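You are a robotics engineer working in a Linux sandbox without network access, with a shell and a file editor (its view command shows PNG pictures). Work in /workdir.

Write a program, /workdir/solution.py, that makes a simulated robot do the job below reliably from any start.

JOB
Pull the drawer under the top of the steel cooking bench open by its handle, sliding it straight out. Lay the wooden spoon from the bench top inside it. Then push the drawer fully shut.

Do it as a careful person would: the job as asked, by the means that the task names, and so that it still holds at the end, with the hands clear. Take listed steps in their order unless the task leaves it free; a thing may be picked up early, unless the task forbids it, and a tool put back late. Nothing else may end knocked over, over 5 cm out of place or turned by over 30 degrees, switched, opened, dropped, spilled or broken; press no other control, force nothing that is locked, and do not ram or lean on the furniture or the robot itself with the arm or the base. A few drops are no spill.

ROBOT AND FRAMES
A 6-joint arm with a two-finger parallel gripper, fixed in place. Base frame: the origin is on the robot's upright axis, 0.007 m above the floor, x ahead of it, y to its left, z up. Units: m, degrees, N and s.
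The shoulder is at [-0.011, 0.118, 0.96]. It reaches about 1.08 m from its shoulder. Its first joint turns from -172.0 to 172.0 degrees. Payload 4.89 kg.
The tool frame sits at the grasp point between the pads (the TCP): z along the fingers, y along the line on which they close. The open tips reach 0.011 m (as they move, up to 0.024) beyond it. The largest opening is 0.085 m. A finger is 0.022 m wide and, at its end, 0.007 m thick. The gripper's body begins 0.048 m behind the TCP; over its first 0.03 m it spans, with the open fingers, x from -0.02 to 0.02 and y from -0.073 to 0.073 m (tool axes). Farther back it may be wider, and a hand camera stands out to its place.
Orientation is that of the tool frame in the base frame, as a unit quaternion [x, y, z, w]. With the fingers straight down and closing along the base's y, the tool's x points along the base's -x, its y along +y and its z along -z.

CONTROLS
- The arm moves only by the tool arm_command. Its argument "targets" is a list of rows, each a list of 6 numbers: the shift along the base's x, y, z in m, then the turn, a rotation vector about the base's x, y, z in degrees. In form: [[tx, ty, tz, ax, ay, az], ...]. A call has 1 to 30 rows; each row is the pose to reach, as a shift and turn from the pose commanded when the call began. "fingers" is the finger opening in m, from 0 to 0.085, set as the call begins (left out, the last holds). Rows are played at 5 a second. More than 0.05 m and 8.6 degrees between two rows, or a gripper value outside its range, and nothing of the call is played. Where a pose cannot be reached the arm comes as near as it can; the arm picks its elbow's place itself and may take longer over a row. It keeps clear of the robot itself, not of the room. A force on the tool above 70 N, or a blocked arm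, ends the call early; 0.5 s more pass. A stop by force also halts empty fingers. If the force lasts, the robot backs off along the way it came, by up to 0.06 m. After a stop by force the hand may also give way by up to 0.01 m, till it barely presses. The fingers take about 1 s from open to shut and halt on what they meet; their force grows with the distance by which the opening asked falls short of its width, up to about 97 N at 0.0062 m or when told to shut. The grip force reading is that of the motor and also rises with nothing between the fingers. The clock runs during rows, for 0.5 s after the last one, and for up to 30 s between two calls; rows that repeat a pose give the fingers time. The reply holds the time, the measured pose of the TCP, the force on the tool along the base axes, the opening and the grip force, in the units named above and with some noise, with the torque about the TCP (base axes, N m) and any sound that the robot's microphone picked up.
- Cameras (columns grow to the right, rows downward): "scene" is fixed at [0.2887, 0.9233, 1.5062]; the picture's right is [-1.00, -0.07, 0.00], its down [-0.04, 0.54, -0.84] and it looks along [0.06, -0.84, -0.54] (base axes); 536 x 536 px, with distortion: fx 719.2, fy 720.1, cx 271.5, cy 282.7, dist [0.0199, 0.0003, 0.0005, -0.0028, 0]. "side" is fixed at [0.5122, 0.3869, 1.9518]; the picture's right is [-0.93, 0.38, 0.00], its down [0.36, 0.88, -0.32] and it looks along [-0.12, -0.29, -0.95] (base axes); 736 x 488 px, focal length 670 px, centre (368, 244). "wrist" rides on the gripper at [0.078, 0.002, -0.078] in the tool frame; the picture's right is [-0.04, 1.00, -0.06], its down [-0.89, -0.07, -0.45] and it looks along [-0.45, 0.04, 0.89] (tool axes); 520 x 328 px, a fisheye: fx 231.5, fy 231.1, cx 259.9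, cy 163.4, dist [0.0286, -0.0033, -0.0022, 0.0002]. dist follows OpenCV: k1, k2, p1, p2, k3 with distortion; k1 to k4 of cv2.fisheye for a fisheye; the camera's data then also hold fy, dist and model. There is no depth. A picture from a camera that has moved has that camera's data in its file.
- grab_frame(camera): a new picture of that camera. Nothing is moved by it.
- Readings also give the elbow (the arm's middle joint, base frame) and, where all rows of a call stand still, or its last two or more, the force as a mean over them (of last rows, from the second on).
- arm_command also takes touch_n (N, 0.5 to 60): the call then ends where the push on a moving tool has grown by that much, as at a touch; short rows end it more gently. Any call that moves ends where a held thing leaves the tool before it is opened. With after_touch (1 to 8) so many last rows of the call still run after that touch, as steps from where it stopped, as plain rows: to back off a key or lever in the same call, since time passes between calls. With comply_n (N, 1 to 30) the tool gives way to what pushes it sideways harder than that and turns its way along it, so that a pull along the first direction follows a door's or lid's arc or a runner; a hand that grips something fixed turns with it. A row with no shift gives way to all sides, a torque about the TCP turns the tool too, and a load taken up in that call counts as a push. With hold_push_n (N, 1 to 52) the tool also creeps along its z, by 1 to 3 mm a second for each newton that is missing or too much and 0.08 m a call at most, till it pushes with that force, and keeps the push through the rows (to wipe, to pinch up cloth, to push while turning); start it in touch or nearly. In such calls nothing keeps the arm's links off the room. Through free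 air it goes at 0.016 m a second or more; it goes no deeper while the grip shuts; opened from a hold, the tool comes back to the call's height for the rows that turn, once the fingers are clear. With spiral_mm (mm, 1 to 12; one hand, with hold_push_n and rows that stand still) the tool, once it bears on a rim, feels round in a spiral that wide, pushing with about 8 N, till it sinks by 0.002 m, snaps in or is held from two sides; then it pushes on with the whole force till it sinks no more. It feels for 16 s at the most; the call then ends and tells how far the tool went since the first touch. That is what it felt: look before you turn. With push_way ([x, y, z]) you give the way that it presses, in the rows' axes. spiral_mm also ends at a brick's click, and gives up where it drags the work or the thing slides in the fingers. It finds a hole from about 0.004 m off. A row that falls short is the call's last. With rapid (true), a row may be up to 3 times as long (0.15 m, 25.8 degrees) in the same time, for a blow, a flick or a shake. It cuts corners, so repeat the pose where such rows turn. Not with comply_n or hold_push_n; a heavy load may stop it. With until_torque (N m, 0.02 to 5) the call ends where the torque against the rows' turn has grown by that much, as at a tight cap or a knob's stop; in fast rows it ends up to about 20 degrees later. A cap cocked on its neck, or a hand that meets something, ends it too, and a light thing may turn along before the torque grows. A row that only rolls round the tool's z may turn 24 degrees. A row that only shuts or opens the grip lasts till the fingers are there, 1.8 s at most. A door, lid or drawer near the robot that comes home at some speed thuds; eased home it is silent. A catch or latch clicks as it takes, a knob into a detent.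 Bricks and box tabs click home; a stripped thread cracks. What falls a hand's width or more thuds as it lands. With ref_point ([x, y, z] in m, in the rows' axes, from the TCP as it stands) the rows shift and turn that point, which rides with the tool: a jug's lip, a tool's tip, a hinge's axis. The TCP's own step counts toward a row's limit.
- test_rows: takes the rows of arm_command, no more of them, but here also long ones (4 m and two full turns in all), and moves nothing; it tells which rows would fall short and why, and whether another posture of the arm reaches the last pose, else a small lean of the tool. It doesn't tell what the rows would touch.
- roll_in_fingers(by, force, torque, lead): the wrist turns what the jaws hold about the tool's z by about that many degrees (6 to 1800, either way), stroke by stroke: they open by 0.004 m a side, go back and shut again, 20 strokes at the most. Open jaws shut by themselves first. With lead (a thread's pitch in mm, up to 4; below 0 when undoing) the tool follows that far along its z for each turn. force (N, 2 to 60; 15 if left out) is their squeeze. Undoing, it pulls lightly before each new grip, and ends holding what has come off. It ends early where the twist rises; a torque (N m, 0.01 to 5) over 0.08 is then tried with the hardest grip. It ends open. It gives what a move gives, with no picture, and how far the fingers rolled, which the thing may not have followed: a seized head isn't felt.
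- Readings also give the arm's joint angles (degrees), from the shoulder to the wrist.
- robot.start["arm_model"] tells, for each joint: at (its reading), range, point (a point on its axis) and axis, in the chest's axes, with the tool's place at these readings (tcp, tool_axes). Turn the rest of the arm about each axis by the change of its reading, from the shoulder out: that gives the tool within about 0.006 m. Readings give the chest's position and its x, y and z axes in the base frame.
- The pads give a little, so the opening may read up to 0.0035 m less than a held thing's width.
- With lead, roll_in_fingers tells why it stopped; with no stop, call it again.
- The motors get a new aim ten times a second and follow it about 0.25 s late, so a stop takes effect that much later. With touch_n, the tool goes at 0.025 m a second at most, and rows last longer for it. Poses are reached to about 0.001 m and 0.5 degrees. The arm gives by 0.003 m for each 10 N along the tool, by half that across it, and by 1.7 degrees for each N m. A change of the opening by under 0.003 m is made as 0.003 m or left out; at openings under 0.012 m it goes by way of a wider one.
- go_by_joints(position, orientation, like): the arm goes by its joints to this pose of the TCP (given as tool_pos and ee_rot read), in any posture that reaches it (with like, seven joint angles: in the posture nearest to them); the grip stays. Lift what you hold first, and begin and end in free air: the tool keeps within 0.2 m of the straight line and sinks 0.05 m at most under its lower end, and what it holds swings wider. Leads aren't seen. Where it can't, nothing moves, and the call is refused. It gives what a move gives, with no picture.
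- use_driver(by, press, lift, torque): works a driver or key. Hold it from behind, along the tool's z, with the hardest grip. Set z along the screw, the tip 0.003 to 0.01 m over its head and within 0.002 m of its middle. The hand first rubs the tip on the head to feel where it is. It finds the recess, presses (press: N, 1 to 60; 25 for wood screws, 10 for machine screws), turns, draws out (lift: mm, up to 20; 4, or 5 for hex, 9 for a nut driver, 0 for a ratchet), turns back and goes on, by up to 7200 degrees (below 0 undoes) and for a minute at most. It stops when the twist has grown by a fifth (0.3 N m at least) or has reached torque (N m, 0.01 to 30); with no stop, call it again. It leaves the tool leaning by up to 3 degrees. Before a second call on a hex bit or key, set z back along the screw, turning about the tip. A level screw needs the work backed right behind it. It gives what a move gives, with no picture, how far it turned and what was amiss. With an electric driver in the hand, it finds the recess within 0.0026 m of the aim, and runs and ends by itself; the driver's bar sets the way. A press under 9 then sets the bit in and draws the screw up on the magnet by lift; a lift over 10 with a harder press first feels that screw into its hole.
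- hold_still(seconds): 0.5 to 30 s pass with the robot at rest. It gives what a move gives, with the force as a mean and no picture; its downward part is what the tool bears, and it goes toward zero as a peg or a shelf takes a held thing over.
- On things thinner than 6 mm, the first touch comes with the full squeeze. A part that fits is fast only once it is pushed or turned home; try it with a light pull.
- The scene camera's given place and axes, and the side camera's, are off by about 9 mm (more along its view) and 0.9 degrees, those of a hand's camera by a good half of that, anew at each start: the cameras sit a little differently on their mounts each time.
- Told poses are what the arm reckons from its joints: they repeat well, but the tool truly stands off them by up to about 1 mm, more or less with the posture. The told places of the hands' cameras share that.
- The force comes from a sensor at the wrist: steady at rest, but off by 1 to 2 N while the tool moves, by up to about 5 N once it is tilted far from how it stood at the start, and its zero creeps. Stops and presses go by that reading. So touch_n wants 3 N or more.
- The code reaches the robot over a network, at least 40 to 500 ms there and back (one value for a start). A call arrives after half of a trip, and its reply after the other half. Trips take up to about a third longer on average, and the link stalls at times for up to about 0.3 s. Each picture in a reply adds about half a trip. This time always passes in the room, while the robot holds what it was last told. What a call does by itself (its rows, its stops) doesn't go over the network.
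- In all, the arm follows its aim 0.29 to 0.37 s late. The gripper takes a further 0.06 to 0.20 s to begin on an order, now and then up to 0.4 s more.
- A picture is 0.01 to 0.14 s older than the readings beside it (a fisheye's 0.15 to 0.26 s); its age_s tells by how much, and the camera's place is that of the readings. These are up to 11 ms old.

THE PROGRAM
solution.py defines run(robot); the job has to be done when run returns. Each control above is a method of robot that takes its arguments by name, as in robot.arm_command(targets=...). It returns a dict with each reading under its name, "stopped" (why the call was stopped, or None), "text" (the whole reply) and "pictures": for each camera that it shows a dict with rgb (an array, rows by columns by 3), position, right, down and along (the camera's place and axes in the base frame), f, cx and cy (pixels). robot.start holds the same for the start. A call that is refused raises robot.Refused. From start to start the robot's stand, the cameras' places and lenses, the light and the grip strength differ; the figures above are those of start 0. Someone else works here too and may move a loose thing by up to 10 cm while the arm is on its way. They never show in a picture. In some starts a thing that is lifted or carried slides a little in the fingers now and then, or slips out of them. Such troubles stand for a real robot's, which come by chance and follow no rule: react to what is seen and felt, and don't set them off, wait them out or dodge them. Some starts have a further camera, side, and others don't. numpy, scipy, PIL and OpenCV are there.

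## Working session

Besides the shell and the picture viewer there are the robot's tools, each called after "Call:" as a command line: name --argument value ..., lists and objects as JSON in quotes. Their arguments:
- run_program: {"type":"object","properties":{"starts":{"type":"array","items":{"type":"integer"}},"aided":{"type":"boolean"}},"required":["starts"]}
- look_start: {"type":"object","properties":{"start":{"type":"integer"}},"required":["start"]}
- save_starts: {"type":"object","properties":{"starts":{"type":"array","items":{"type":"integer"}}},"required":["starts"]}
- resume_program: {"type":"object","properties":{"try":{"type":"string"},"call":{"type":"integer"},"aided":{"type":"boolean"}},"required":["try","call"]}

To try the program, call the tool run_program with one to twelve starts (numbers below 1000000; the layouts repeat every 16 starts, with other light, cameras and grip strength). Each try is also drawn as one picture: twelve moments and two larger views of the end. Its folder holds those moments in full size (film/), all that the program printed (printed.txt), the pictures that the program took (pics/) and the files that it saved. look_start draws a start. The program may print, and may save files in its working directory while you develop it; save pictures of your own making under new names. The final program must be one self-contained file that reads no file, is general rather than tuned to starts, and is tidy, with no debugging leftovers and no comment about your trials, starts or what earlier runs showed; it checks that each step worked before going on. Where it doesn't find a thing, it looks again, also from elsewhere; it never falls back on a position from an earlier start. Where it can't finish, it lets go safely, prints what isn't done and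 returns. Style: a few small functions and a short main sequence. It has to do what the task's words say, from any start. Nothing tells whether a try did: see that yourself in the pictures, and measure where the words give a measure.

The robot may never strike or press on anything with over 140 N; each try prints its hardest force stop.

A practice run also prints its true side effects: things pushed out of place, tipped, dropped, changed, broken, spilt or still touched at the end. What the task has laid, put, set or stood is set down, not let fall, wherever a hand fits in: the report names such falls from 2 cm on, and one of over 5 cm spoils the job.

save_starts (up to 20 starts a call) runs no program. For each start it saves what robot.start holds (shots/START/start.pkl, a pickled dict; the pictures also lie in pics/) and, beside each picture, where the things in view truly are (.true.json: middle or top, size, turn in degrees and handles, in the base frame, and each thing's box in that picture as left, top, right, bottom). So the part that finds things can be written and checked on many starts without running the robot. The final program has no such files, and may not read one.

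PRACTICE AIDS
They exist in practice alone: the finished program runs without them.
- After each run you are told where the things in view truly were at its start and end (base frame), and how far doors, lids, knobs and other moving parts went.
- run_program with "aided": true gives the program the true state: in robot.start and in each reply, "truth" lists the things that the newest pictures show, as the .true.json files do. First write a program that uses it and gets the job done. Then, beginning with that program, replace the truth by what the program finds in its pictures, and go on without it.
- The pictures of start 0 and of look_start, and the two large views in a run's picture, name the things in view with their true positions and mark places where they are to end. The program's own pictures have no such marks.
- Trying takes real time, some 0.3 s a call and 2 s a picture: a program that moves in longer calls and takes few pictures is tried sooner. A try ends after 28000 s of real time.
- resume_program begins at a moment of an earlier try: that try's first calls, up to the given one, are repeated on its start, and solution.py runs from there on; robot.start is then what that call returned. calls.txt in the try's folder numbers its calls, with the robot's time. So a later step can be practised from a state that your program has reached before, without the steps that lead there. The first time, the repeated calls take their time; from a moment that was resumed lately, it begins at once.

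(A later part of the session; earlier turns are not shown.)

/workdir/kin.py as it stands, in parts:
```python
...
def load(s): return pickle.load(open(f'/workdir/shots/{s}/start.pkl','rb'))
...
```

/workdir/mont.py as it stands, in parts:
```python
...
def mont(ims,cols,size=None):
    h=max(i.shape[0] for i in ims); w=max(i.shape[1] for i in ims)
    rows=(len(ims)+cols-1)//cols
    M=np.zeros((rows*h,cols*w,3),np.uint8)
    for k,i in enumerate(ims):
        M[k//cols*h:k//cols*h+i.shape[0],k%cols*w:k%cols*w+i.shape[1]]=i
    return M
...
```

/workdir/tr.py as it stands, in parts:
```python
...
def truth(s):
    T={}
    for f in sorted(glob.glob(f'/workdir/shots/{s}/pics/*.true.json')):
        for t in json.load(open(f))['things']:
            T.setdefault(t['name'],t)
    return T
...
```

```bash
cd /workdir && ls && cat p_head.py p_arm.py p_pull.py
```

```text
base.py
cam.py
dev1.py
dev2.py
dev2h.py
dev3.py
dev3h.py
kin.py
lg.sh
mont.py
my
p_arm.py
p_head.py
p_pull.py
pics
runs
shots
solution.py
start0
t1.py
t2.py
t3.py
tr.py
v5.py
vis.py
"""Open the drawer under the bench top, lay the wooden spoon in it and push it shut."""
import cv2
import numpy as np
from scipy import ndimage
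from scipy.optimize import least_squares
from scipy.spatial.transform import Rotation

UP = np.array([0.0, 0.0, 1.0])

# The hand (m): how far the shut tips reach beyond the TCP, and half a finger's width.
TIP, HALF_FINGER = 0.0245, 0.011
# Shape of the drawer (m). Drops are measured down from the bench top.
HANDLE_HALF, HANDLE_DEPTH, HANDLE_HEIGHT, HANDLE_DROP = 0.178, 0.033, 0.024, 0.048
FRONT_HALF, FRONT_THICK, FRONT_DROP = 0.232, 0.018, 0.043
INSIDE_HALF, FLOOR_DROP = 0.19, 0.18
SHUT_LIP = 0.024        # a shut drawer's handle stands out this far from the bench's edge
WIDE_OPEN, OPEN_ENOUGH = 0.38, 0.25
WORKTOP_GUESS = 0.9     # only aims the first look; the height is then measured


class Failed(Exception):
    """A step did not work, and the job cannot go on."""


def heading(angle):
    return np.array([np.cos(angle), np.sin(angle), 0.0])


def bearing(vector):
    return np.arctan2(vector[1], vector[0])


def tool_axes(fingers, camera_side):
    """Tool orientation from its z (along the fingers) and its x (toward the hand camera)."""
    return np.column_stack([camera_side, np.cross(fingers, camera_side), fingers])


def offset(pose, origin):
    """The row (shift, turn in degrees) that leads from one (position, axes) to another."""
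    turn = Rotation.from_matrix(pose[1] @ origin[1].T).as_rotvec(degrees=True)
    return np.r_[pose[0] - origin[0], turn]


class Bench:
    """Frame on the top's front edge, over the drawer's middle; out is the way the drawer opens."""

    def __init__(self, origin, angle, lip=SHUT_LIP):
        self.origin, self.angle = origin, angle
        self.out, self.side = heading(angle), heading(angle + np.pi / 2)
        self.lip = lip      # how far out the handle's lip stands

    def at(self, out, side, up):
        return self.origin + out * self.out + side * self.side + up * UP

    def local(self, point):
        return np.array([self.out, self.side, UP]) @ (point - self.origin)


# ---------------------------------------------------------------- the arm

class Arm:
    """Moves to poses in the base frame and keeps the latest readings."""

    def __init__(self, robot):
        self.robot = robot
        self.model = robot.start["arm_model"]
        self.chest = np.array(robot.start["chest position"], float)
        self.note(robot.start)

    def note(self, reply):
        self.pos = np.array(reply["tool_pos"], float)
        self.axes = Rotation.from_quat(reply["ee_rot"]).as_matrix()
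        self.joints = np.array(reply["joint angles"], float)
        self.force = np.array(reply["contact_force"], float)
        self.gap = reply["finger_gap"]
        self.stopped = reply["stopped"]

    def look(self, camera="wrist"):
        return self.robot.grab_frame(camera=camera)["pictures"][camera]

    def forward(self, joints):
        """The tool's (position, axes) at these joint angles."""
        model, turned, shift = self.model, np.eye(3), self.chest
        for angle, at, point, axis in zip(joints, model["at"], model["point"], model["axis"]):
            turn = Rotation.from_rotvec((angle - at) * np.array(axis), degrees=True).as_matrix()
            shift = shift + turned @ (point - turn @ point)
            turned = turned @ turn
        return shift + turned @ model["tcp"], turned @ np.transpose(model["tool_axes"])

    def inverse(self, pos, axes):
        """Joint angles for a pose, or None. A level hand hangs under the wrist."""
        level = abs(axes[2, 2]) < 0.5
        seed = [np.degrees(bearing(pos - 0.25 * axes[:, 2])) - 15, 20, 0, 100]
        seed += [30, -90, 90 * axes[2, 1] * -1] if level else [120, 90, 0]

        def miss(joints):
            row = offset(self.forward(joints), (pos, axes))
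            return np.r_[300 * row[:3], row[3:], joints[2]]
        fit = least_squares(miss, seed, method="lm", xtol=1e-4, max_nfev=300)
        fit.x[5:] = (fit.x[5:] + 180) % 360 - 180
        low, high = np.transpose(self.model["range"])
        inside = np.all((fit.x > low - 0.1) & (fit.x < high + 0.1))
        return fit.x if inside and fit.cost < 0.1 else None

    def play(self, rows, **options):
        """Play rows that count from the present pose. False if the arm was stopped."""
        done = np.zeros(6)
        for first in range(0, len(rows), 30):
            part = np.array(rows[first:first + 30])
            turns = Rotation.from_rotvec(part[:, 3:], degrees=True)
            turns = turns * Rotation.from_rotvec(-done[3:], degrees=True)
            targets = np.c_[part[:, :3] - done[:3], turns.as_rotvec(degrees=True)]
            self.note(self.robot.arm_command(targets=targets.tolist(), **options))
            if self.stopped:
                return False
            done = part[-1]
        return True

    def line(self, pos, axes=None, speed=0.15, **options):
        """Go straight toward a pose (speed in m/s). False if the arm was stopped."""
        whole = offset((pos, self.axes if axes is None else axes), (self.pos, self.axes))
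        count = 1 + int(max(np.linalg.norm(whole[:3]) * 5 / speed, np.linalg.norm(whole[3:]) / 7))
        return self.play([whole * (i + 1) / count for i in range(count)], **options)

    def move(self, pos, axes=None, speed=0.15, **options):
        """Go straight to a pose through free air."""
        if not self.line(pos, axes, speed, **options) or np.linalg.norm(self.pos - pos) > 0.015:
            raise Failed(f"the arm did not reach its place ({self.stopped})")

    def swing(self, pos, camera_side):
        """Go, fingers down, round the robot's axis to a place in free air and come to rest."""
        axes = tool_axes(-UP, camera_side)
        goal = self.inverse(pos, axes)
        if goal is None:
            raise Failed("a place is out of the arm's reach")
        count = 2 + int(np.abs(goal - self.joints)[[0, 1, 3, 6]] @ [0.4, 0.3, 0.2, 0.13])
        here = self.forward(self.joints)
        path = np.linspace(self.joints, goal, count)[1:]
        if not self.play([offset(self.forward(joints), here) for joints in path]):
            raise Failed(f"the arm was stopped on its way ({self.stopped})")
        self.move(pos, axes)

    def change_posture(self, pos, axes):
        """Turn the wrist over, between the upright and the level hand."""
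        joints = self.inverse(pos, axes)
        if joints is None:
            raise Failed("a place is out of the arm's reach")
        self.note(self.robot.go_by_joints(
            position=pos.tolist(), orientation=Rotation.from_matrix(axes).as_quat().tolist(),
            like=joints.tolist()))
        if self.stopped or np.abs(self.joints - joints).max() > 15:
            raise Failed(f"the wrist did not turn over ({self.stopped})")

    def feel(self, pos, force=4.0, speed=0.012):
        """Creep toward a place. True if something was touched on the way."""
        return not self.line(pos, speed=speed, touch_n=force)

    def fingers(self, opening, **options):
        self.play([np.zeros(6)] * 5, fingers=opening, **options)


# ---------------------------------------------------------------- opening the drawer

def level_hand(bench, slant):
    """Level hand that points at the drawer, slanted sideways, with its camera on the free side."""
    fingers = -heading(bench.angle + slant)
    return tool_axes(fingers, heading(bench.angle + slant - np.copysign(np.pi / 2, slant)))


def plan_pull(arm, bench):
    """Choose (side, slant, last lip place) for the longest pull with an easy wrist.

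    A wrist that is folded too far brings the fingers against the forearm.
    """
    def easy(lip, side, slant):
        joints = arm.inverse(bench.at(lip, side, -HANDLE_DROP), level_hand(bench, slant))
        return joints is not None and -146 < joints[5] < -25 and 25 < joints[3] < 150

    toward = np.copysign(1.0, bench.local(np.zeros(3))[1])
    stations = np.r_[bench.lip, SHUT_LIP + np.linspace(OPEN_ENOUGH, WIDE_OPEN, 10)]
    best = (0.0, 0.0, 0.0)
    for shift, degrees in [(0, 25), (0, 35), (0.06, 40), (0.1, 45), (0.13, 50), (-0.1, 35)]:
        side, slant = -toward * shift, toward * np.radians(degrees)
        for lip in stations:
            if not easy(lip, side, slant):
                break
            if lip > best[2]:
                best = (side, slant, lip)
        else:
            break
    if best[2] < stations[1]:
        raise Failed("the arm cannot follow the handle from where it stands")
    return best


def grip_handle(arm, bench, side, slant):
    """Feel for the handle's lip, then pinch the handle from above and below."""
    height = -HANDLE_DROP - HANDLE_HEIGHT / 2
    lead = TIP * np.cos(slant) + HALF_FINGER * abs(np.sin(slant))
    arm.move(bench.at(bench.lip + lead + 0.03, side, height), level_hand(bench, slant), 0.1)
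    arm.fingers(0.0)
    if not arm.feel(bench.at(SHUT_LIP + lead - 0.03, side, height)):
        raise Failed("no handle was felt")
    bench.lip = bench.local(arm.pos)[0] - lead
    arm.move(arm.pos + 0.008 * bench.out)
    arm.fingers(HANDLE_HEIGHT + 0.02)
    if arm.feel(bench.at(bench.lip + lead - 0.021, side, height)):
        arm.move(arm.pos + 0.003 * bench.out)
    arm.fingers(0.0)
    return abs(arm.gap - HANDLE_HEIGHT) < 0.007
```

```bash
cd /workdir && cat dev1.py && cat dev3h.py dev3.py
```

```text
import pickle,time
np.set_printoptions(suppress=True,linewidth=200,precision=4)
def run(robot):
    arm=Arm(robot); rng=np.random.default_rng(int(abs(arm.pos[0])*1e4))
    T={t['name']:t for t in robot.start['truth']}
    dr=T['cooking bench drawer']; h=np.array(dr['handles'][0]); n=h-np.array(dr['centre']); n[2]=0; n/=np.linalg.norm(n)
    h0=h-n*dr['now']; b=Bench(h0-0.014*n+0.0645*UP,bearing(n),SHUT_LIP+dr['now'])
    sp=np.array(T['wooden spoon']['centre'])
    log=open('log.txt','w'); old=arm.note
    def note(r):
        old(r); extra=[l for l in r['text'].split('\n') if not l.startswith(('time_s','tool_pos','ee_rot','contact_f','wrist_t','finger_gap','gripper_f','joint','elbow','chest'))]
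        print(r['time_s'],b.local(arm.pos),'F',np.round(b.local(arm.force+b.origin),1),'T',r['wrist_torque'],'gap',arm.gap,r['gripper_force'],np.round(arm.joints),extra,file=log,flush=True)
    arm.note=note
    V={'b':(b.origin,b.angle,b.lip),'sp':sp,'scene':robot.start['pictures']['scene']}
    c=sp+np.r_[rng.normal(0,0.03,2),0]; back=-heading(bearing(c))
    arm.move(np.r_[arm.pos[:2],1.25],fingers=0.085)
    arm.swing(np.r_[(c+0.1*back)[:2],1.22],back); V['v0']=arm.look()
    o=heading(b.angle+rng.normal(0,0.02))
    arm.swing(b.at(0.07,0.08+rng.normal(0,0.06),0.27),o); V['v1']=arm.look()
    arm.swing(b.at(0.18,0.0,0.25),o); V['v2']=arm.look()
    arm.swing(b.at(b.lip-0.04,0.13,0.15),o); V['v3']=arm.look()
    arm.swing(b.at(b.lip-0.04,-0.13,0.15),o); V['v4']=arm.look()
    pickle.dump(V,open('views.pkl','wb'))
    arm.move(b.at(-0.04,-0.1,TIP+0.03),tool_axes(-UP,b.out),fingers=0.0)
    arm.feel(b.at(-0.04,-0.1,TIP-0.03)); print('top',b.local(arm.pos)[2]-TIP)
    arm.move(b.at(0.0,-0.1,TIP+0.03)); arm.move(b.at(0.03,-0.1,TIP+0.03)); arm.move(b.at(0.03,-0.1,TIP-0.015))
    arm.feel(b.at(-0.01,-0.1,TIP-0.015)); print('edge',b.local(arm.pos)[0]-HALF_FINGER)
    arm.move(arm.pos+0.01*b.out)
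    t=time.process_time(); side,slant,far=plan_pull(arm,b); print('plan',side,np.degrees(slant),far,time.process_time()-t)
    arm.move(b.at(0.05,-0.1,0.15))
    arm.swing(b.at(b.lip+0.1,side,0.15),b.out)
    arm.change_posture(b.at(b.lip+0.1,side,0.15),level_hand(b,slant))
    arm.move(b.at(b.lip+0.08,side,-0.06)); l0=b.lip
    print('grip',grip_handle(arm,b,side,slant),b.lip-l0,arm.gap,b.local(arm.pos))
    arm.line(arm.pos+0.05*b.out,speed=0.03,comply_n=6); print('pull',b.local(arm.pos),b.local(arm.force+b.origin),arm.stopped)
    arm.line(arm.pos+(far-b.lip-0.05)*b.out,speed=0.07,comply_n=6); print('pull',b.local(arm.pos),b.local(arm.force+b.origin),arm.gap,arm.joints,arm.stopped)
    b.lip=far
    arm.fingers(0.04)
    arm.move(arm.pos+0.032*b.out)
    arm.move(arm.pos+0.2*UP)
    arm.move(b.at(0.15,side,0.15),level_hand(b,slant))
    arm.change_posture(b.at(0.15,side,0.15),tool_axes(-UP,b.out))
    arm.fingers(0.085)
    arm.swing(b.at(b.lip-0.1,0.0,0.3),b.out); V['open']=arm.look()
    g=sp+0.04*b.out; g[2]=b.origin[2]
    arm.swing(g+0.22*UP+0.04*b.out,b.out); V['s0']=arm.look()
    arm.move(g+0.1*UP); V['s1']=arm.look()
    arm.move(g+0.05*UP,fingers=0.045)
    arm.feel(g+(TIP+0.003)*UP); V['s2']=arm.look()
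    arm.fingers(0.0); print('spoon',arm.gap)
    arm.line(arm.pos+0.04*UP,speed=0.05); V['s3']=arm.look()
    d=heading(b.angle+np.radians(52)); mid=(b.lip-0.052)/2
    p=b.at(mid,0,TIP+0.04)+0.04*d
    arm.line(p,tool_axes(-UP,d),speed=0.1); print('carry',arm.gap,arm.stopped)
    arm.line(p-0.18*UP,speed=0.06); V['s4']=arm.look()
    arm.feel(p-0.25*UP); print('floor',b.local(arm.pos)[2]-TIP,arm.gap,arm.stopped)
    arm.fingers(0.035)
    arm.move(p+0.1*UP); arm.fingers(0.085); V['in']=arm.look()
    ax=tool_axes(-UP*np.cos(0.3)-b.out*np.sin(0.3),b.out*np.cos(0.3)-UP*np.sin(0.3))
    arm.move(b.at(b.lip+0.05,0,0.1),ax,fingers=0.0)
    arm.move(b.at(b.lip+0.05,0,-0.042))
    arm.feel(b.at(b.lip-0.03,0,-0.042)); print('lip',b.local(arm.pos)[0])
    arm.line(b.at(0.08,0,-0.042),speed=0.06)
    arm.feel(b.at(0.0,0,-0.042),force=25); print('shut',b.local(arm.pos),b.local(arm.force+b.origin))
    arm.move(arm.pos+0.04*b.out); arm.move(b.at(0.05,0,0.15),tool_axes(-UP,b.out),fingers=0.085); V['shut']=arm.look()
    pickle.dump(V,open('views.pkl','wb'))
import pickle,time,os
np.set_printoptions(suppress=True,linewidth=200,precision=4)
class X: pass
def run(robot):
    arm=Arm(robot); e=X(); e.arm=arm; e.V=[]; log=open('log.txt','w'); e.rng=rng=np.random.default_rng(int(abs(arm.pos[0])*1e4))
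    def state():
        r=robot.grab_frame(camera='wrist'); T={t['name']:t for t in r['truth']}
        if 'dish cloth' not in T or 'wooden spoon' not in T:
            T.update({t['name']:t for t in robot.grab_frame(camera='scene')['truth']})
        return T.get('wooden spoon'),T.get('dish cloth'),r['pictures']['wrist']
    sp={t['name']:t for t in robot.start['truth']}['wooden spoon']; top=sp['foot_top_z'][0]+0.0005
    arm.move(np.r_[arm.pos[:2],1.25],fingers=0.045)
    e.variant=pick_variant(robot,rng)
    for i in range(2):
        x=-heading(np.radians(sp['yaw']+rng.normal(0,0.7))); y=np.cross(-UP,x)
        g=np.array(sp['centre'])+along(e.variant)*x+rng.normal(0,0.001)*y; g[2]=top
        (arm.swing if i==0 else lambda p,x: arm.move(p,tool_axes(-UP,x)))(g+(0.15 if i==0 else 0.06)*UP,x)
        sp,c0,_=state()
    arm.line(g+(TIP+0.002)*UP,speed=0.05)
    def show(tag):
        s,c,p=state()
        if not c or not s: print(tag,'unseen',file=log); return False
        mv=np.linalg.norm(np.array(c['centre'])-c0['centre']); hi=c['top_z']-top
        e.V.append((tag,p,hi,mv))
        print(f"{tag}:{hi*1000:.0f}/{mv*1000:.0f}/t{s['tilt']}/h{(s['handles'][0][2]-arm.pos[2]+TIP)*1000:.0f}",end=' ',file=log,flush=True)
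        return hi>0.013
    e.state,e.top=state,top
    e.show,e.x,e.y,e.p=show,x,y,arm.pos
    print(e.variant,end=' ',file=log); show('pre')
    test(e)
    pickle.dump(e.V,open('views.pkl','wb'))
def pick_variant(robot,rng): return 'DE'[rng.integers(2)]
def along(v): return {'D':0.06,'E':0.10}[v]
def test(e):
    arm,show,p,x,y=e.arm,e.show,e.p,e.x,e.y
    arm.fingers(0.022)
    A=arm.axes; L=0.15-along(e.variant); piv=p+L*x-(TIP-0.002)*UP
    ang={'D':(1,2.5,5,7,7),'E':(2,4.5,7,7,7)}[e.variant]
    rows=[]
    for a,z in zip(ang,(0.0005,0.001,0.002,0.004,0.006)):
        R=Rotation.from_rotvec(-y*a*np.sign(np.cross(-y,-x)[2]),degrees=True)
        rows.append(np.r_[piv+R.apply(p-piv)-p+z*UP,R.as_rotvec(degrees=True)])
    arm.play(rows,fingers=0.0); show('grip')
    arm.line(p+0.04*UP,A,speed=0.05); show('LIFT')
```

```bash
cd /workdir && cat cam.py vis.py t2.py kin.py tr.py mont.py lg.sh; ls runs shots my
```

```text
import numpy as np, cv2
def project(pic, pts):
    d = np.asarray(pts, float) - pic["position"]
    x, y, z = d @ pic["right"], d @ pic["down"], d @ pic["along"]
    k = list(pic.get("dist", [])) + [0.0] * 5
    if pic.get("model") == "fisheye":
        r = np.hypot(x, y) + 1e-12
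        t = np.arctan2(r, z)
        s = t * (1 + t**2 * (k[0] + t**2 * (k[1] + t**2 * (k[2] + t**2 * k[3])))) / r
        x, y = x * s, y * s
    else:
        z = np.maximum(z, 1e-3)
        x, y = x / z, y / z
        r2 = x * x + y * y
        s = 1 + r2 * (k[0] + r2 * (k[1] + r2 * k[4]))
        x, y = (x * s + 2 * k[2] * x * y + k[3] * (r2 + 2 * x * x), y * s + k[2] * (r2 + 2 * y * y) + 2 * k[3] * x * y)
    return np.stack([pic["cx"] + pic["f"] * x, pic["cy"] + pic.get("fy", pic["f"]) * y], -1)
def sample(pic,pts):
    px=project(pic,pts).astype(np.float32)
    return cv2.remap(pic['rgb'],px[...,0],px[...,1],cv2.INTER_CUBIC)
import numpy as np, cv2
from scipy import ndimage
from cam import project
UP=np.array([0,0,1.0])
def heading(a): return np.array([np.cos(a),np.sin(a),0.0])
def plane(centre,ahead,half,cell):
    """rows run along ahead, columns to its left"""
    a=np.arange(-round(half[0]/cell),round(half[0]/cell)+1)*cell
    b=np.arange(-round(half[1]/cell),round(half[1]/cell)+1)*cell
    return centre+a[:,None,None]*ahead+b[None,:,None]*np.cross(UP,ahead)
def rectify(pic,image,pts):
    px=project(pic,pts).astype(np.float32)
    return cv2.remap(image.astype(np.float32),px[...,0],px[...,1],cv2.INTER_LINEAR)
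def woodiness(pic):
    rgb=cv2.GaussianBlur(pic['rgb'].astype(np.float32),(0,0),0.7)
    r,g,b=np.log(rgb+12).transpose(2,0,1)
    lit=rgb.mean(2)>60
    yellow,red=g-b,r-b
    yellow=yellow-np.median(yellow[lit]); red=red-np.median(red[lit])
    return np.clip((np.minimum(yellow,0.6*red)-0.05)/0.2,0,1)
def spoon_shape(angle,cell,margin=0.0):
    p=plane(np.zeros(3),heading(0),(0.18,0.18),cell)
    s,t=p@heading(angle),p@heading(angle+np.pi/2)
    stem=np.hypot(s-np.clip(s,-0.144,0.1),t)-0.0065
    bowl=(np.hypot((s-0.112)/0.038,t/0.024)-1)*0.024
    return np.clip((margin-np.minimum(stem,bowl))/cell+0.5,0,1).astype(np.float32)
def match(pic,centre,half,cell,angles):
    pts=plane(centre,heading(0),(half,half),cell)
    w=rectify(pic,woodiness(pic),pts)
    best=(-1,None,None)
    for a in angles:
        body,zone=spoon_shape(a,cell),spoon_shape(a,cell,0.02)
        k=body-zone*body.sum()/zone.sum()
        f=lambda im,k: cv2.filter2D(im,-1,k,borderType=cv2.BORDER_CONSTANT)
        var=f(w*w,zone)-f(w,zone)**2/zone.sum()
        sc=f(w,k)/np.sqrt((var+0.01*zone.sum())*(k*k).sum())
        i=np.unravel_index(sc.argmax(),sc.shape)
        if sc[i]>best[0]: best=(float(sc[i]),pts[i],a)
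    return best
from vis import *; from kin import *; import os,time
np.set_printoptions(suppress=True,precision=3)
for s in sorted(map(int,os.listdir('shots'))):
    d=load(s); sp=truth(s)['wooden spoon']; out=f'{s:3d}'
    for c,p in d['pictures'].items():
        t=time.time()
        sc,pos,a=match(p,np.array([0.2,0,0.91]),1.0,0.006,np.radians(np.arange(0,360,5)))
        e=np.linalg.norm((pos-sp['centre'])[:2]); da=(np.degrees(a)-sp['yaw']+180)%360-180
        out+=f' | {c} {sc:.2f} e={e:.3f} da={da:4.0f} {"BAD" if e>0.1 else "   "}'
    print(out,round(time.time()-t,1))
import pickle,numpy as np
from scipy.spatial.transform import Rotation as Rot
from scipy.optimize import least_squares
from tr import truth
def load(s): return pickle.load(open(f'/workdir/shots/{s}/start.pkl','rb'))
def fk(d,q):
    m=d['arm_model']; R=np.eye(3); t=np.array(d['chest position'],float); pts=[]
    for at,p,a,qq in zip(m['at'],m['point'],m['axis'],q):
        p=np.array(p); pts.append(R@p+t)
        r=Rot.from_rotvec(np.radians(qq-at)*np.array(a)).as_matrix()
        t=t+R@(p-r@p); R=R@r
    return R@np.array(m['tcp'])+t, R@np.array(m['tool_axes']).T, np.array(pts)
def ik(d,p,R,q0):
    def f(q):
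        P,Q,_=fk(d,q); return np.r_[(P-p)*5,Rot.from_matrix(Q@R.T).as_rotvec(),q[2]]
    r=least_squares(f,q0,x_scale=50,method='lm'); return r.x,np.abs(r.fun).max()
def frame(s):
    dr=truth(s)['cooking bench drawer']
    h=np.array(dr['handles'][0]); n=h-np.array(dr['centre']); n[2]=0; n/=np.linalg.norm(n)
    return h-n*dr['now'],n,np.cross([0,0,1],n),dr['now']
if __name__=='__main__':
  np.set_printoptions(suppress=True,linewidth=200,precision=2)
  for s in range(16):
    d=load(s); h0,n,u,now=frame(s)
    print(s,d['arm_model']['point'][0],d['chest position'],d['joint angles'])
    for psi in (35,):
      ps=np.radians(psi); z=-n*np.cos(ps)-u*np.sin(ps); x=n*np.sin(ps)-u*np.cos(ps); R=np.c_[x,np.cross(z,x),z]
      q=np.array([np.degrees(np.arctan2(h0[1],h0[0])),20,0,110,40,-110,-90.])
      for op in (0,0.25,0.4):
        q,e=ik(d,h0+n*op,R,q); P,_,pts=fk(d,q)
        print('   ',psi,op,np.round(q),round(e,3),'w1',np.c_[n,u,[0,0,1]].T@(pts[4]-h0))
import json,glob,numpy as np
def truth(s):
    T={}
    for f in sorted(glob.glob(f'/workdir/shots/{s}/pics/*.true.json')):
        for t in json.load(open(f))['things']:
            T.setdefault(t['name'],t)
    return T
if __name__=='__main__':
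  import sys
  for s in (map(int,sys.argv[1:]) if len(sys.argv)>1 else range(16)):
    T=truth(s)
    d=T['cooking bench drawer']; sp=T['wooden spoon']
    h=np.array(d['handles'][0]); c=np.array(d['centre']); n=(h-c); n[2]=0; L=np.linalg.norm(n); n/=L
    u=np.cross([0,0,1],n)
    h0=h-n*d['now']
    f=lambda p: np.round([(np.array(p)-h0)@n,(np.array(p)-h0)@u,(np.array(p)-h0)[2]],3)
    print(s,'h0',np.round(h0,3),'yaw',round(np.degrees(np.arctan2(n[1],n[0]))),'now',d['now'],'L',round(L,3),'spoon',f(sp['centre']),sp['size'],sp['yaw'],'foot',round(sp['foot_top_z'][0]-h0[2],3),'robot',f([0,0,0])[:2], len(T))
import pickle,sys,numpy as np,cv2
def mont(ims,cols,size=None):
    h=max(i.shape[0] for i in ims); w=max(i.shape[1] for i in ims)
    rows=(len(ims)+cols-1)//cols
    M=np.zeros((rows*h,cols*w,3),np.uint8)
    for k,i in enumerate(ims):
        M[k//cols*h:k//cols*h+i.shape[0],k%cols*w:k%cols*w+i.shape[1]]=i
    return M
if __name__=='__main__':
  for cam in ['scene','side','wrist']:
    ims=[]
    for s in range(16):
        d=pickle.load(open(f'shots/{s}/start.pkl','rb'))
        if cam not in d['pictures']: print(s,'no',cam); continue
        p=d['pictures'][cam]
        print(s,cam,p['rgb'].shape,np.round(p['position'],2),np.round(p['along'],2),p['f'],d['tool_pos'] if cam=='wrist' else '')
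        im=np.ascontiguousarray(p['rgb'][:,:,::-1]); cv2.putText(im,str(s),(5,25),0,0.9,(0,255,255),2)
        ims.append(im)
    cv2.imwrite(f'my/{cam}_a.png',mont(ims[:8],3 if cam!='side' else 3)); cv2.imwrite(f'my/{cam}_b.png',mont(ims[8:],3))
n=$(ls runs | tail -1 | cut -c1-3); for d in runs/${n}_*; do echo "$(cat $d/log.txt) [${d##*start}]"; done | sort
my:
scene_a.png
scene_b.png
side_a.png
side_b.png
wrist_a.png
wrist_b.png
z.png

runs:
003_start0
003_start1
004_start0
004_start4
004_start7
005_start4
006_start4
007_start4
008_start4
009_start4
010_start4
011_start100
011_start101
011_start102
011_start104
011_start105
011_start106
011_start107
011_start108
011_start96
011_start97
011_start98
011_start99
012_start100
012_start102
012_start104
012_start105
012_start107
012_start108
012_start109
012_start110
012_start96
012_start97
012_start98
012_start99

shots:
0
1
10
11
12
13
14
15
16
17
18
19
2
20
21
22
23
24
25
26
27
28
29
3
30
31
32
39
4
40
5
55
6
7
8
9
```

```bash
cd /workdir && python -c "
import pickle,cv2,numpy as np
from mont import mont
V=pickle.load(open('runs/004_start4/views.pkl','rb'))
ims=[]
for k,p in V.items():
    if isinstance(p,dict) and k!='scene':
        im=np.ascontiguousarray(p['rgb'][:,:,::-1]); cv2.putText(im,k,(5,25),0,0.9,(0,255,255),2); ims.append(im)
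cv2.imwrite('my/z.png',mont(ims,3))
print(V['b'],V['sp'],V['v0'].keys())
"
```

```text
(array([ 0.53496033, -0.36096134,  0.9045    ]), np.float64(1.4964654396272312), 0.024) [ 0.442 -0.516  0.914] dict_keys(['position', 'right', 'down', 'along', 'f', 'cx', 'cy', 'fy', 'dist', 'model', 'age_s', 'rgb'])
```

View /workdir/my/z.png

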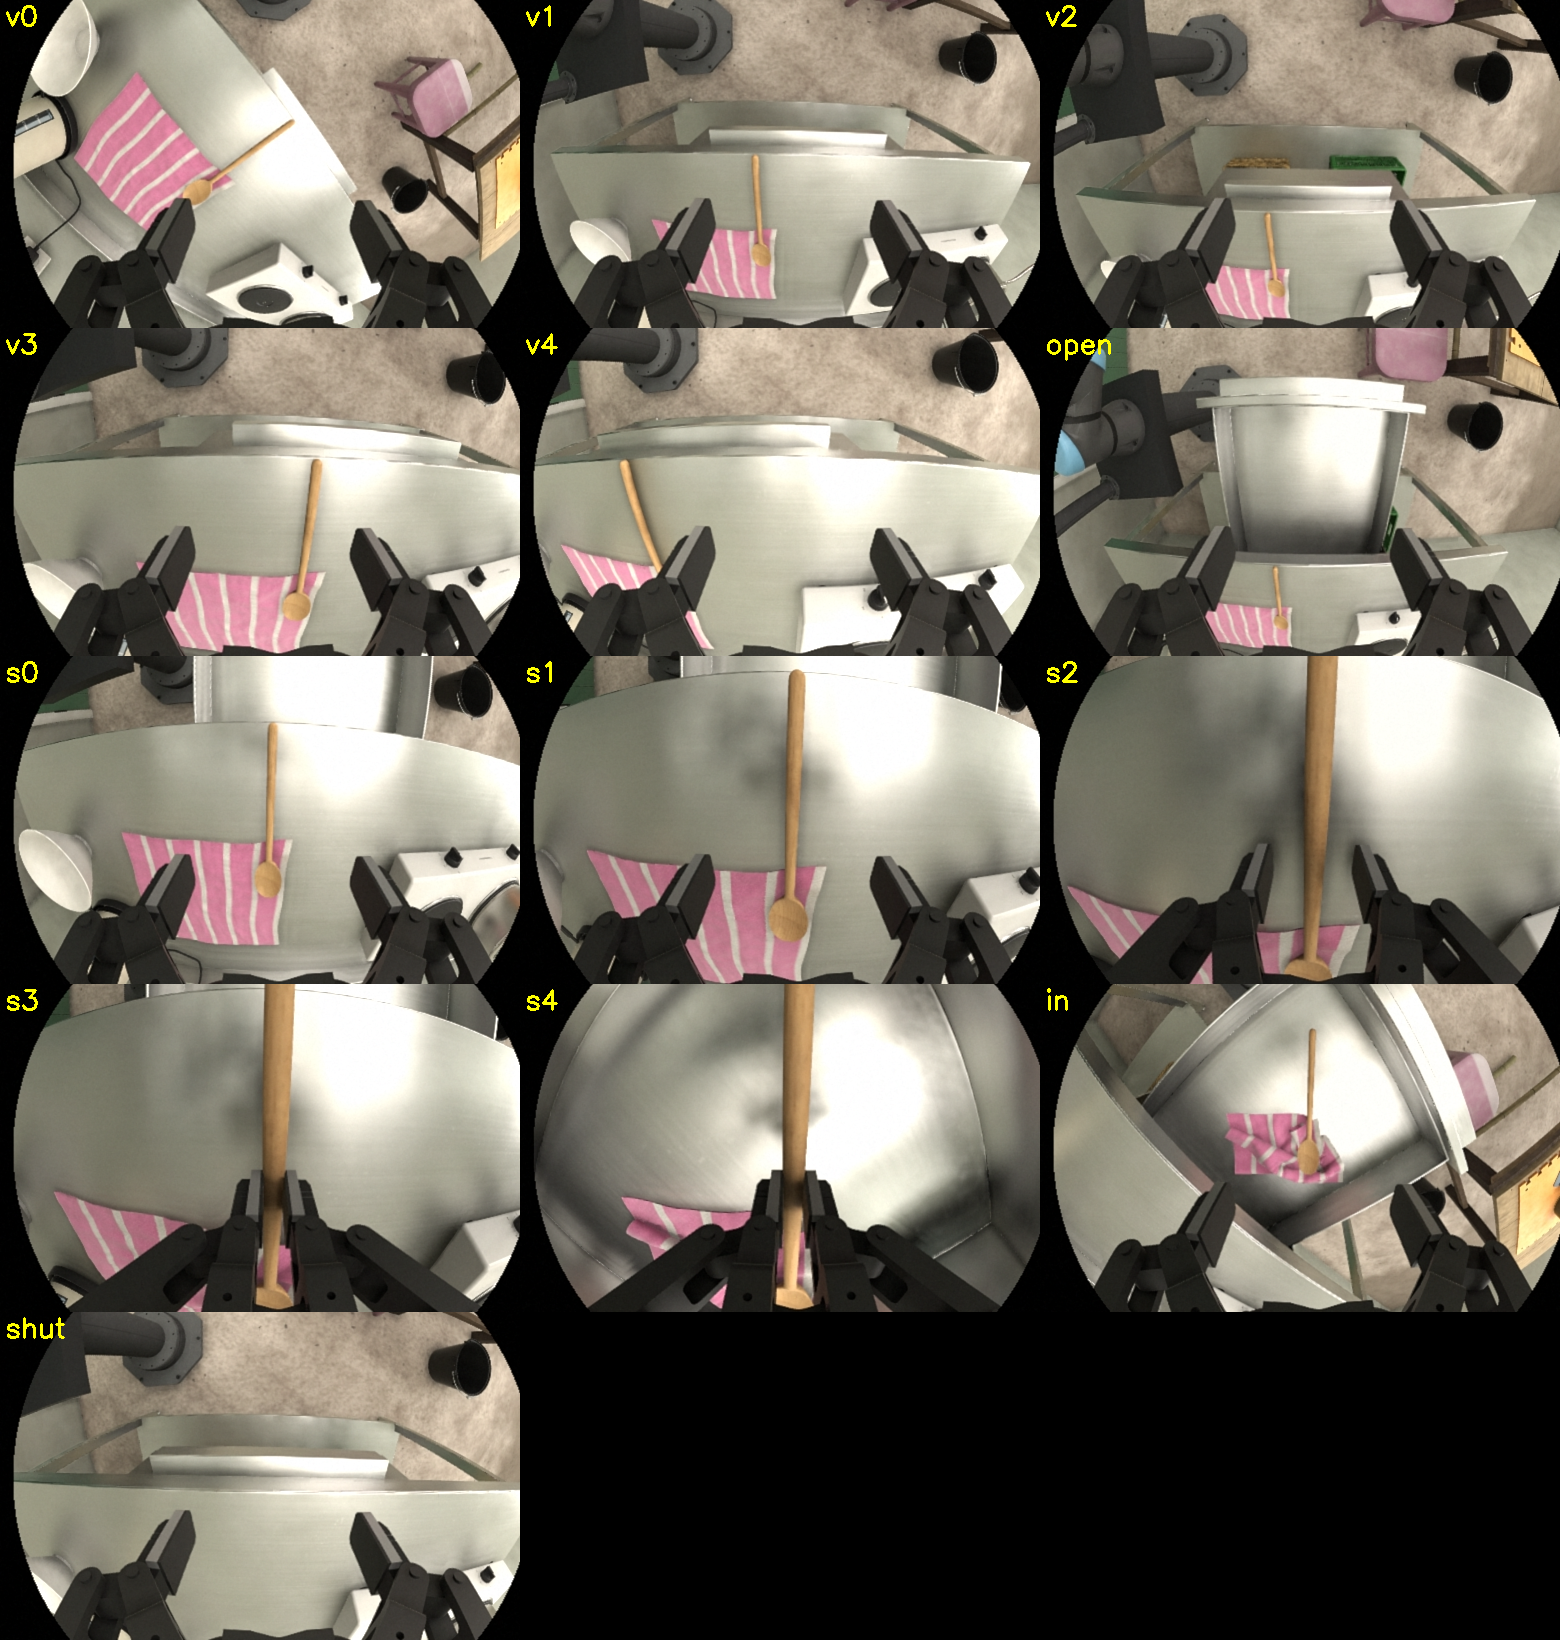

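View /workdir/my/scene_a.png

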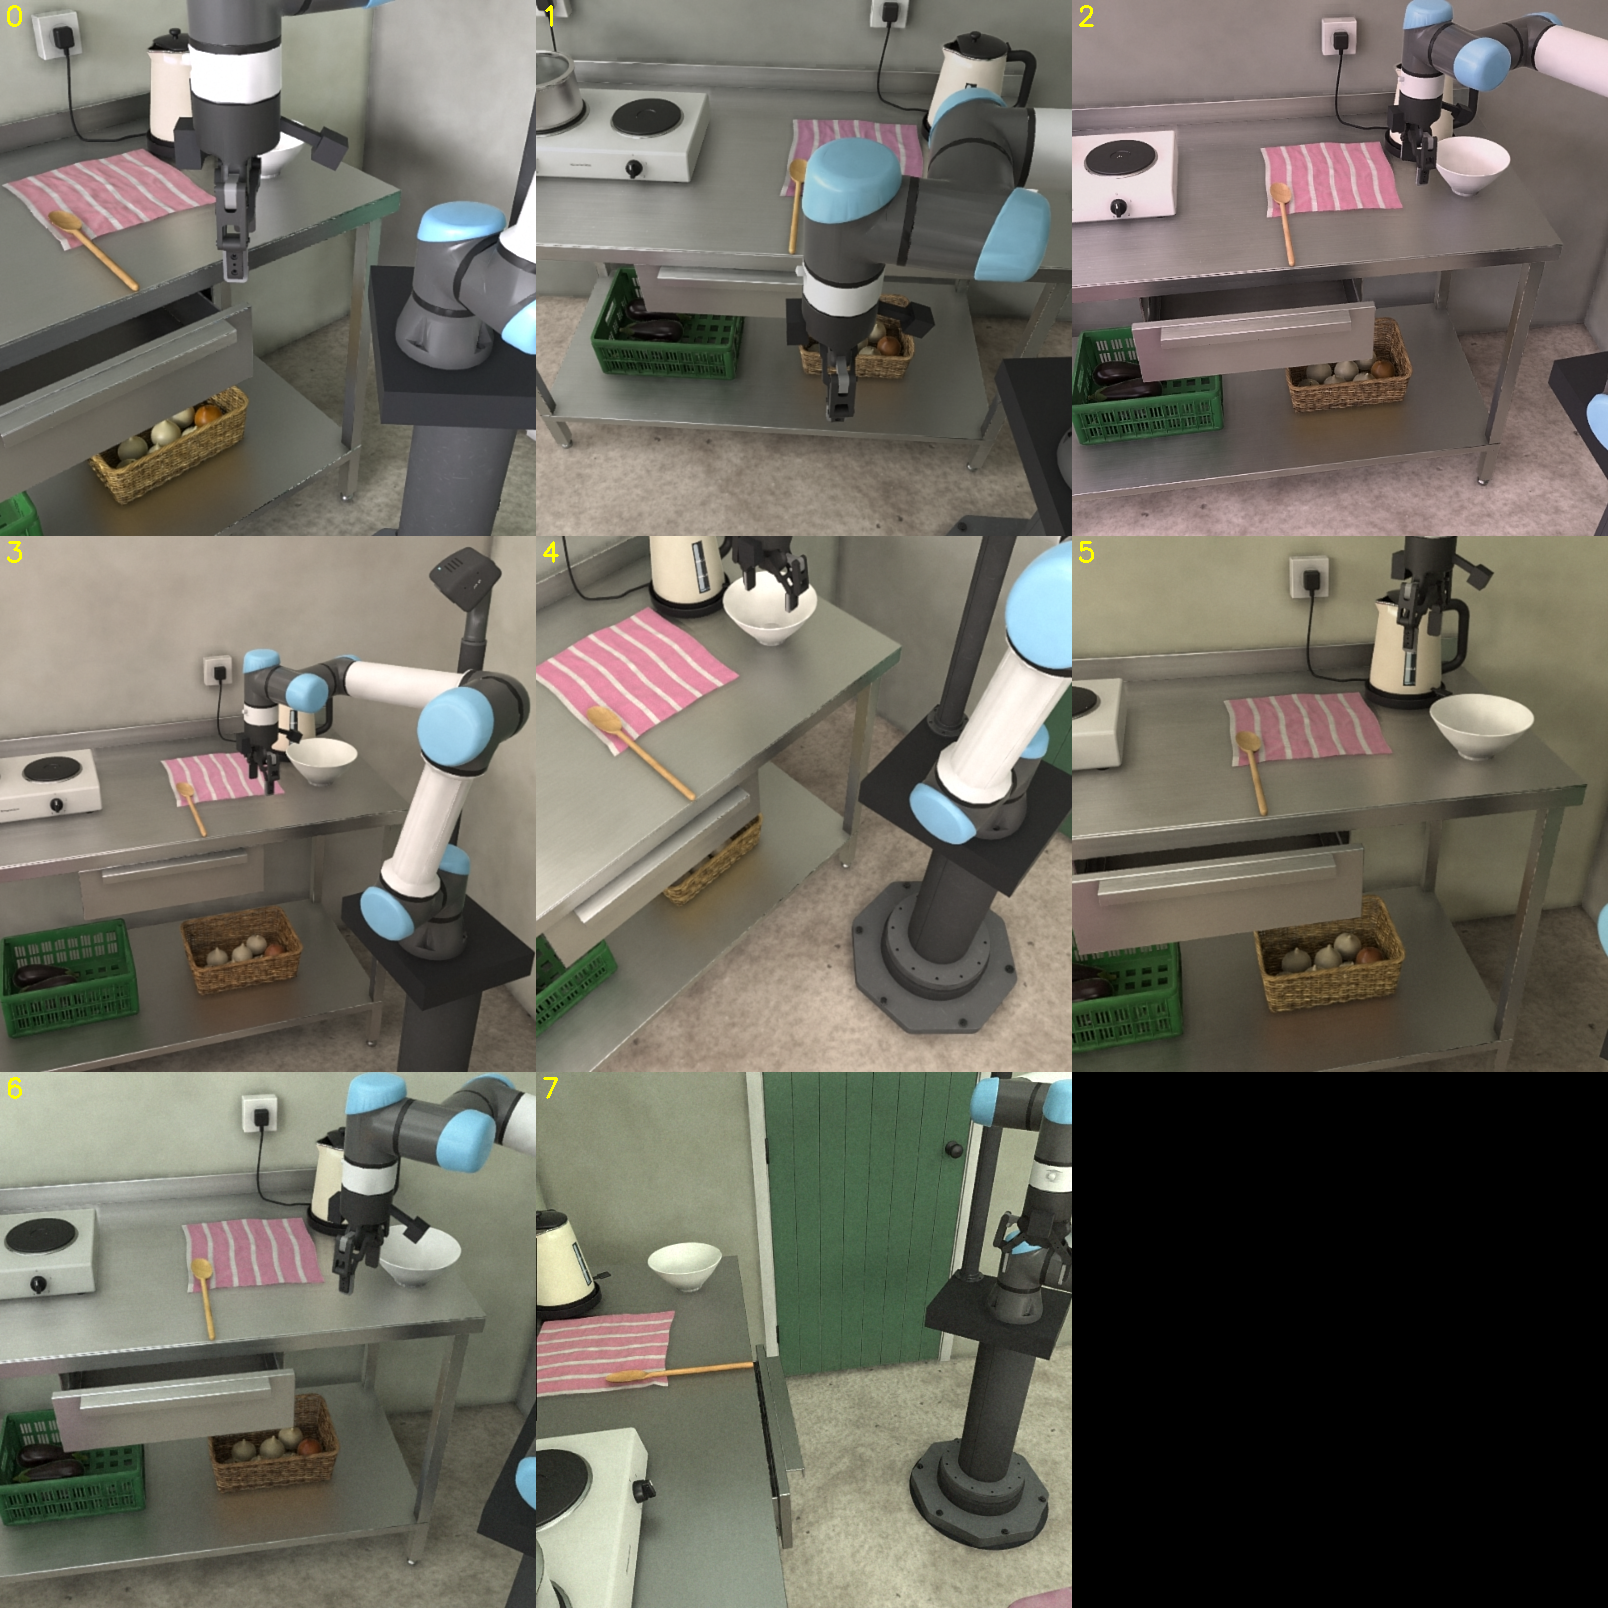

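```bash
cd /workdir && ls runs/004_start4 runs/004_start4/pics | head -30; python - <<'E'
from tr import truth
import os,numpy as np
for s in [0,1,2,3,7,16,17,23,39]:
    T=truth(s); print(s,T['cooking bench drawer']['size'],T['wooden spoon']['size'],T.get('dish cloth',{}).get('size'),[k for k in T if 'bench' in k])
from kin import load
d=load(0); print(d['arm_model']['range'])
import pickle
V=pickle.load(open('runs/004_start4/views.pkl','rb')); print({k:(v if k!='rgb' else v.shape) for k,v in V['v0'].items()})
E
```

```text
runs/004_start4:
calls.txt
film
film.png
log.txt
pics
printed.txt
solution.py
views.pkl

runs/004_start4/pics:
000_scene.json
000_scene.png
000_side.json
000_side.png
000_wrist.json
000_wrist.png
005_wrist.json
005_wrist.png
009_wrist.json
009_wrist.png
012_wrist.json
012_wrist.png
016_wrist.json
016_wrist.png
020_wrist.json
020_wrist.png
060_wrist.json
060_wrist.png
064_wrist.jsonTraceback (most recent call last):
  File "<stdin>", line 4, in <module>
KeyError: 'size'
```

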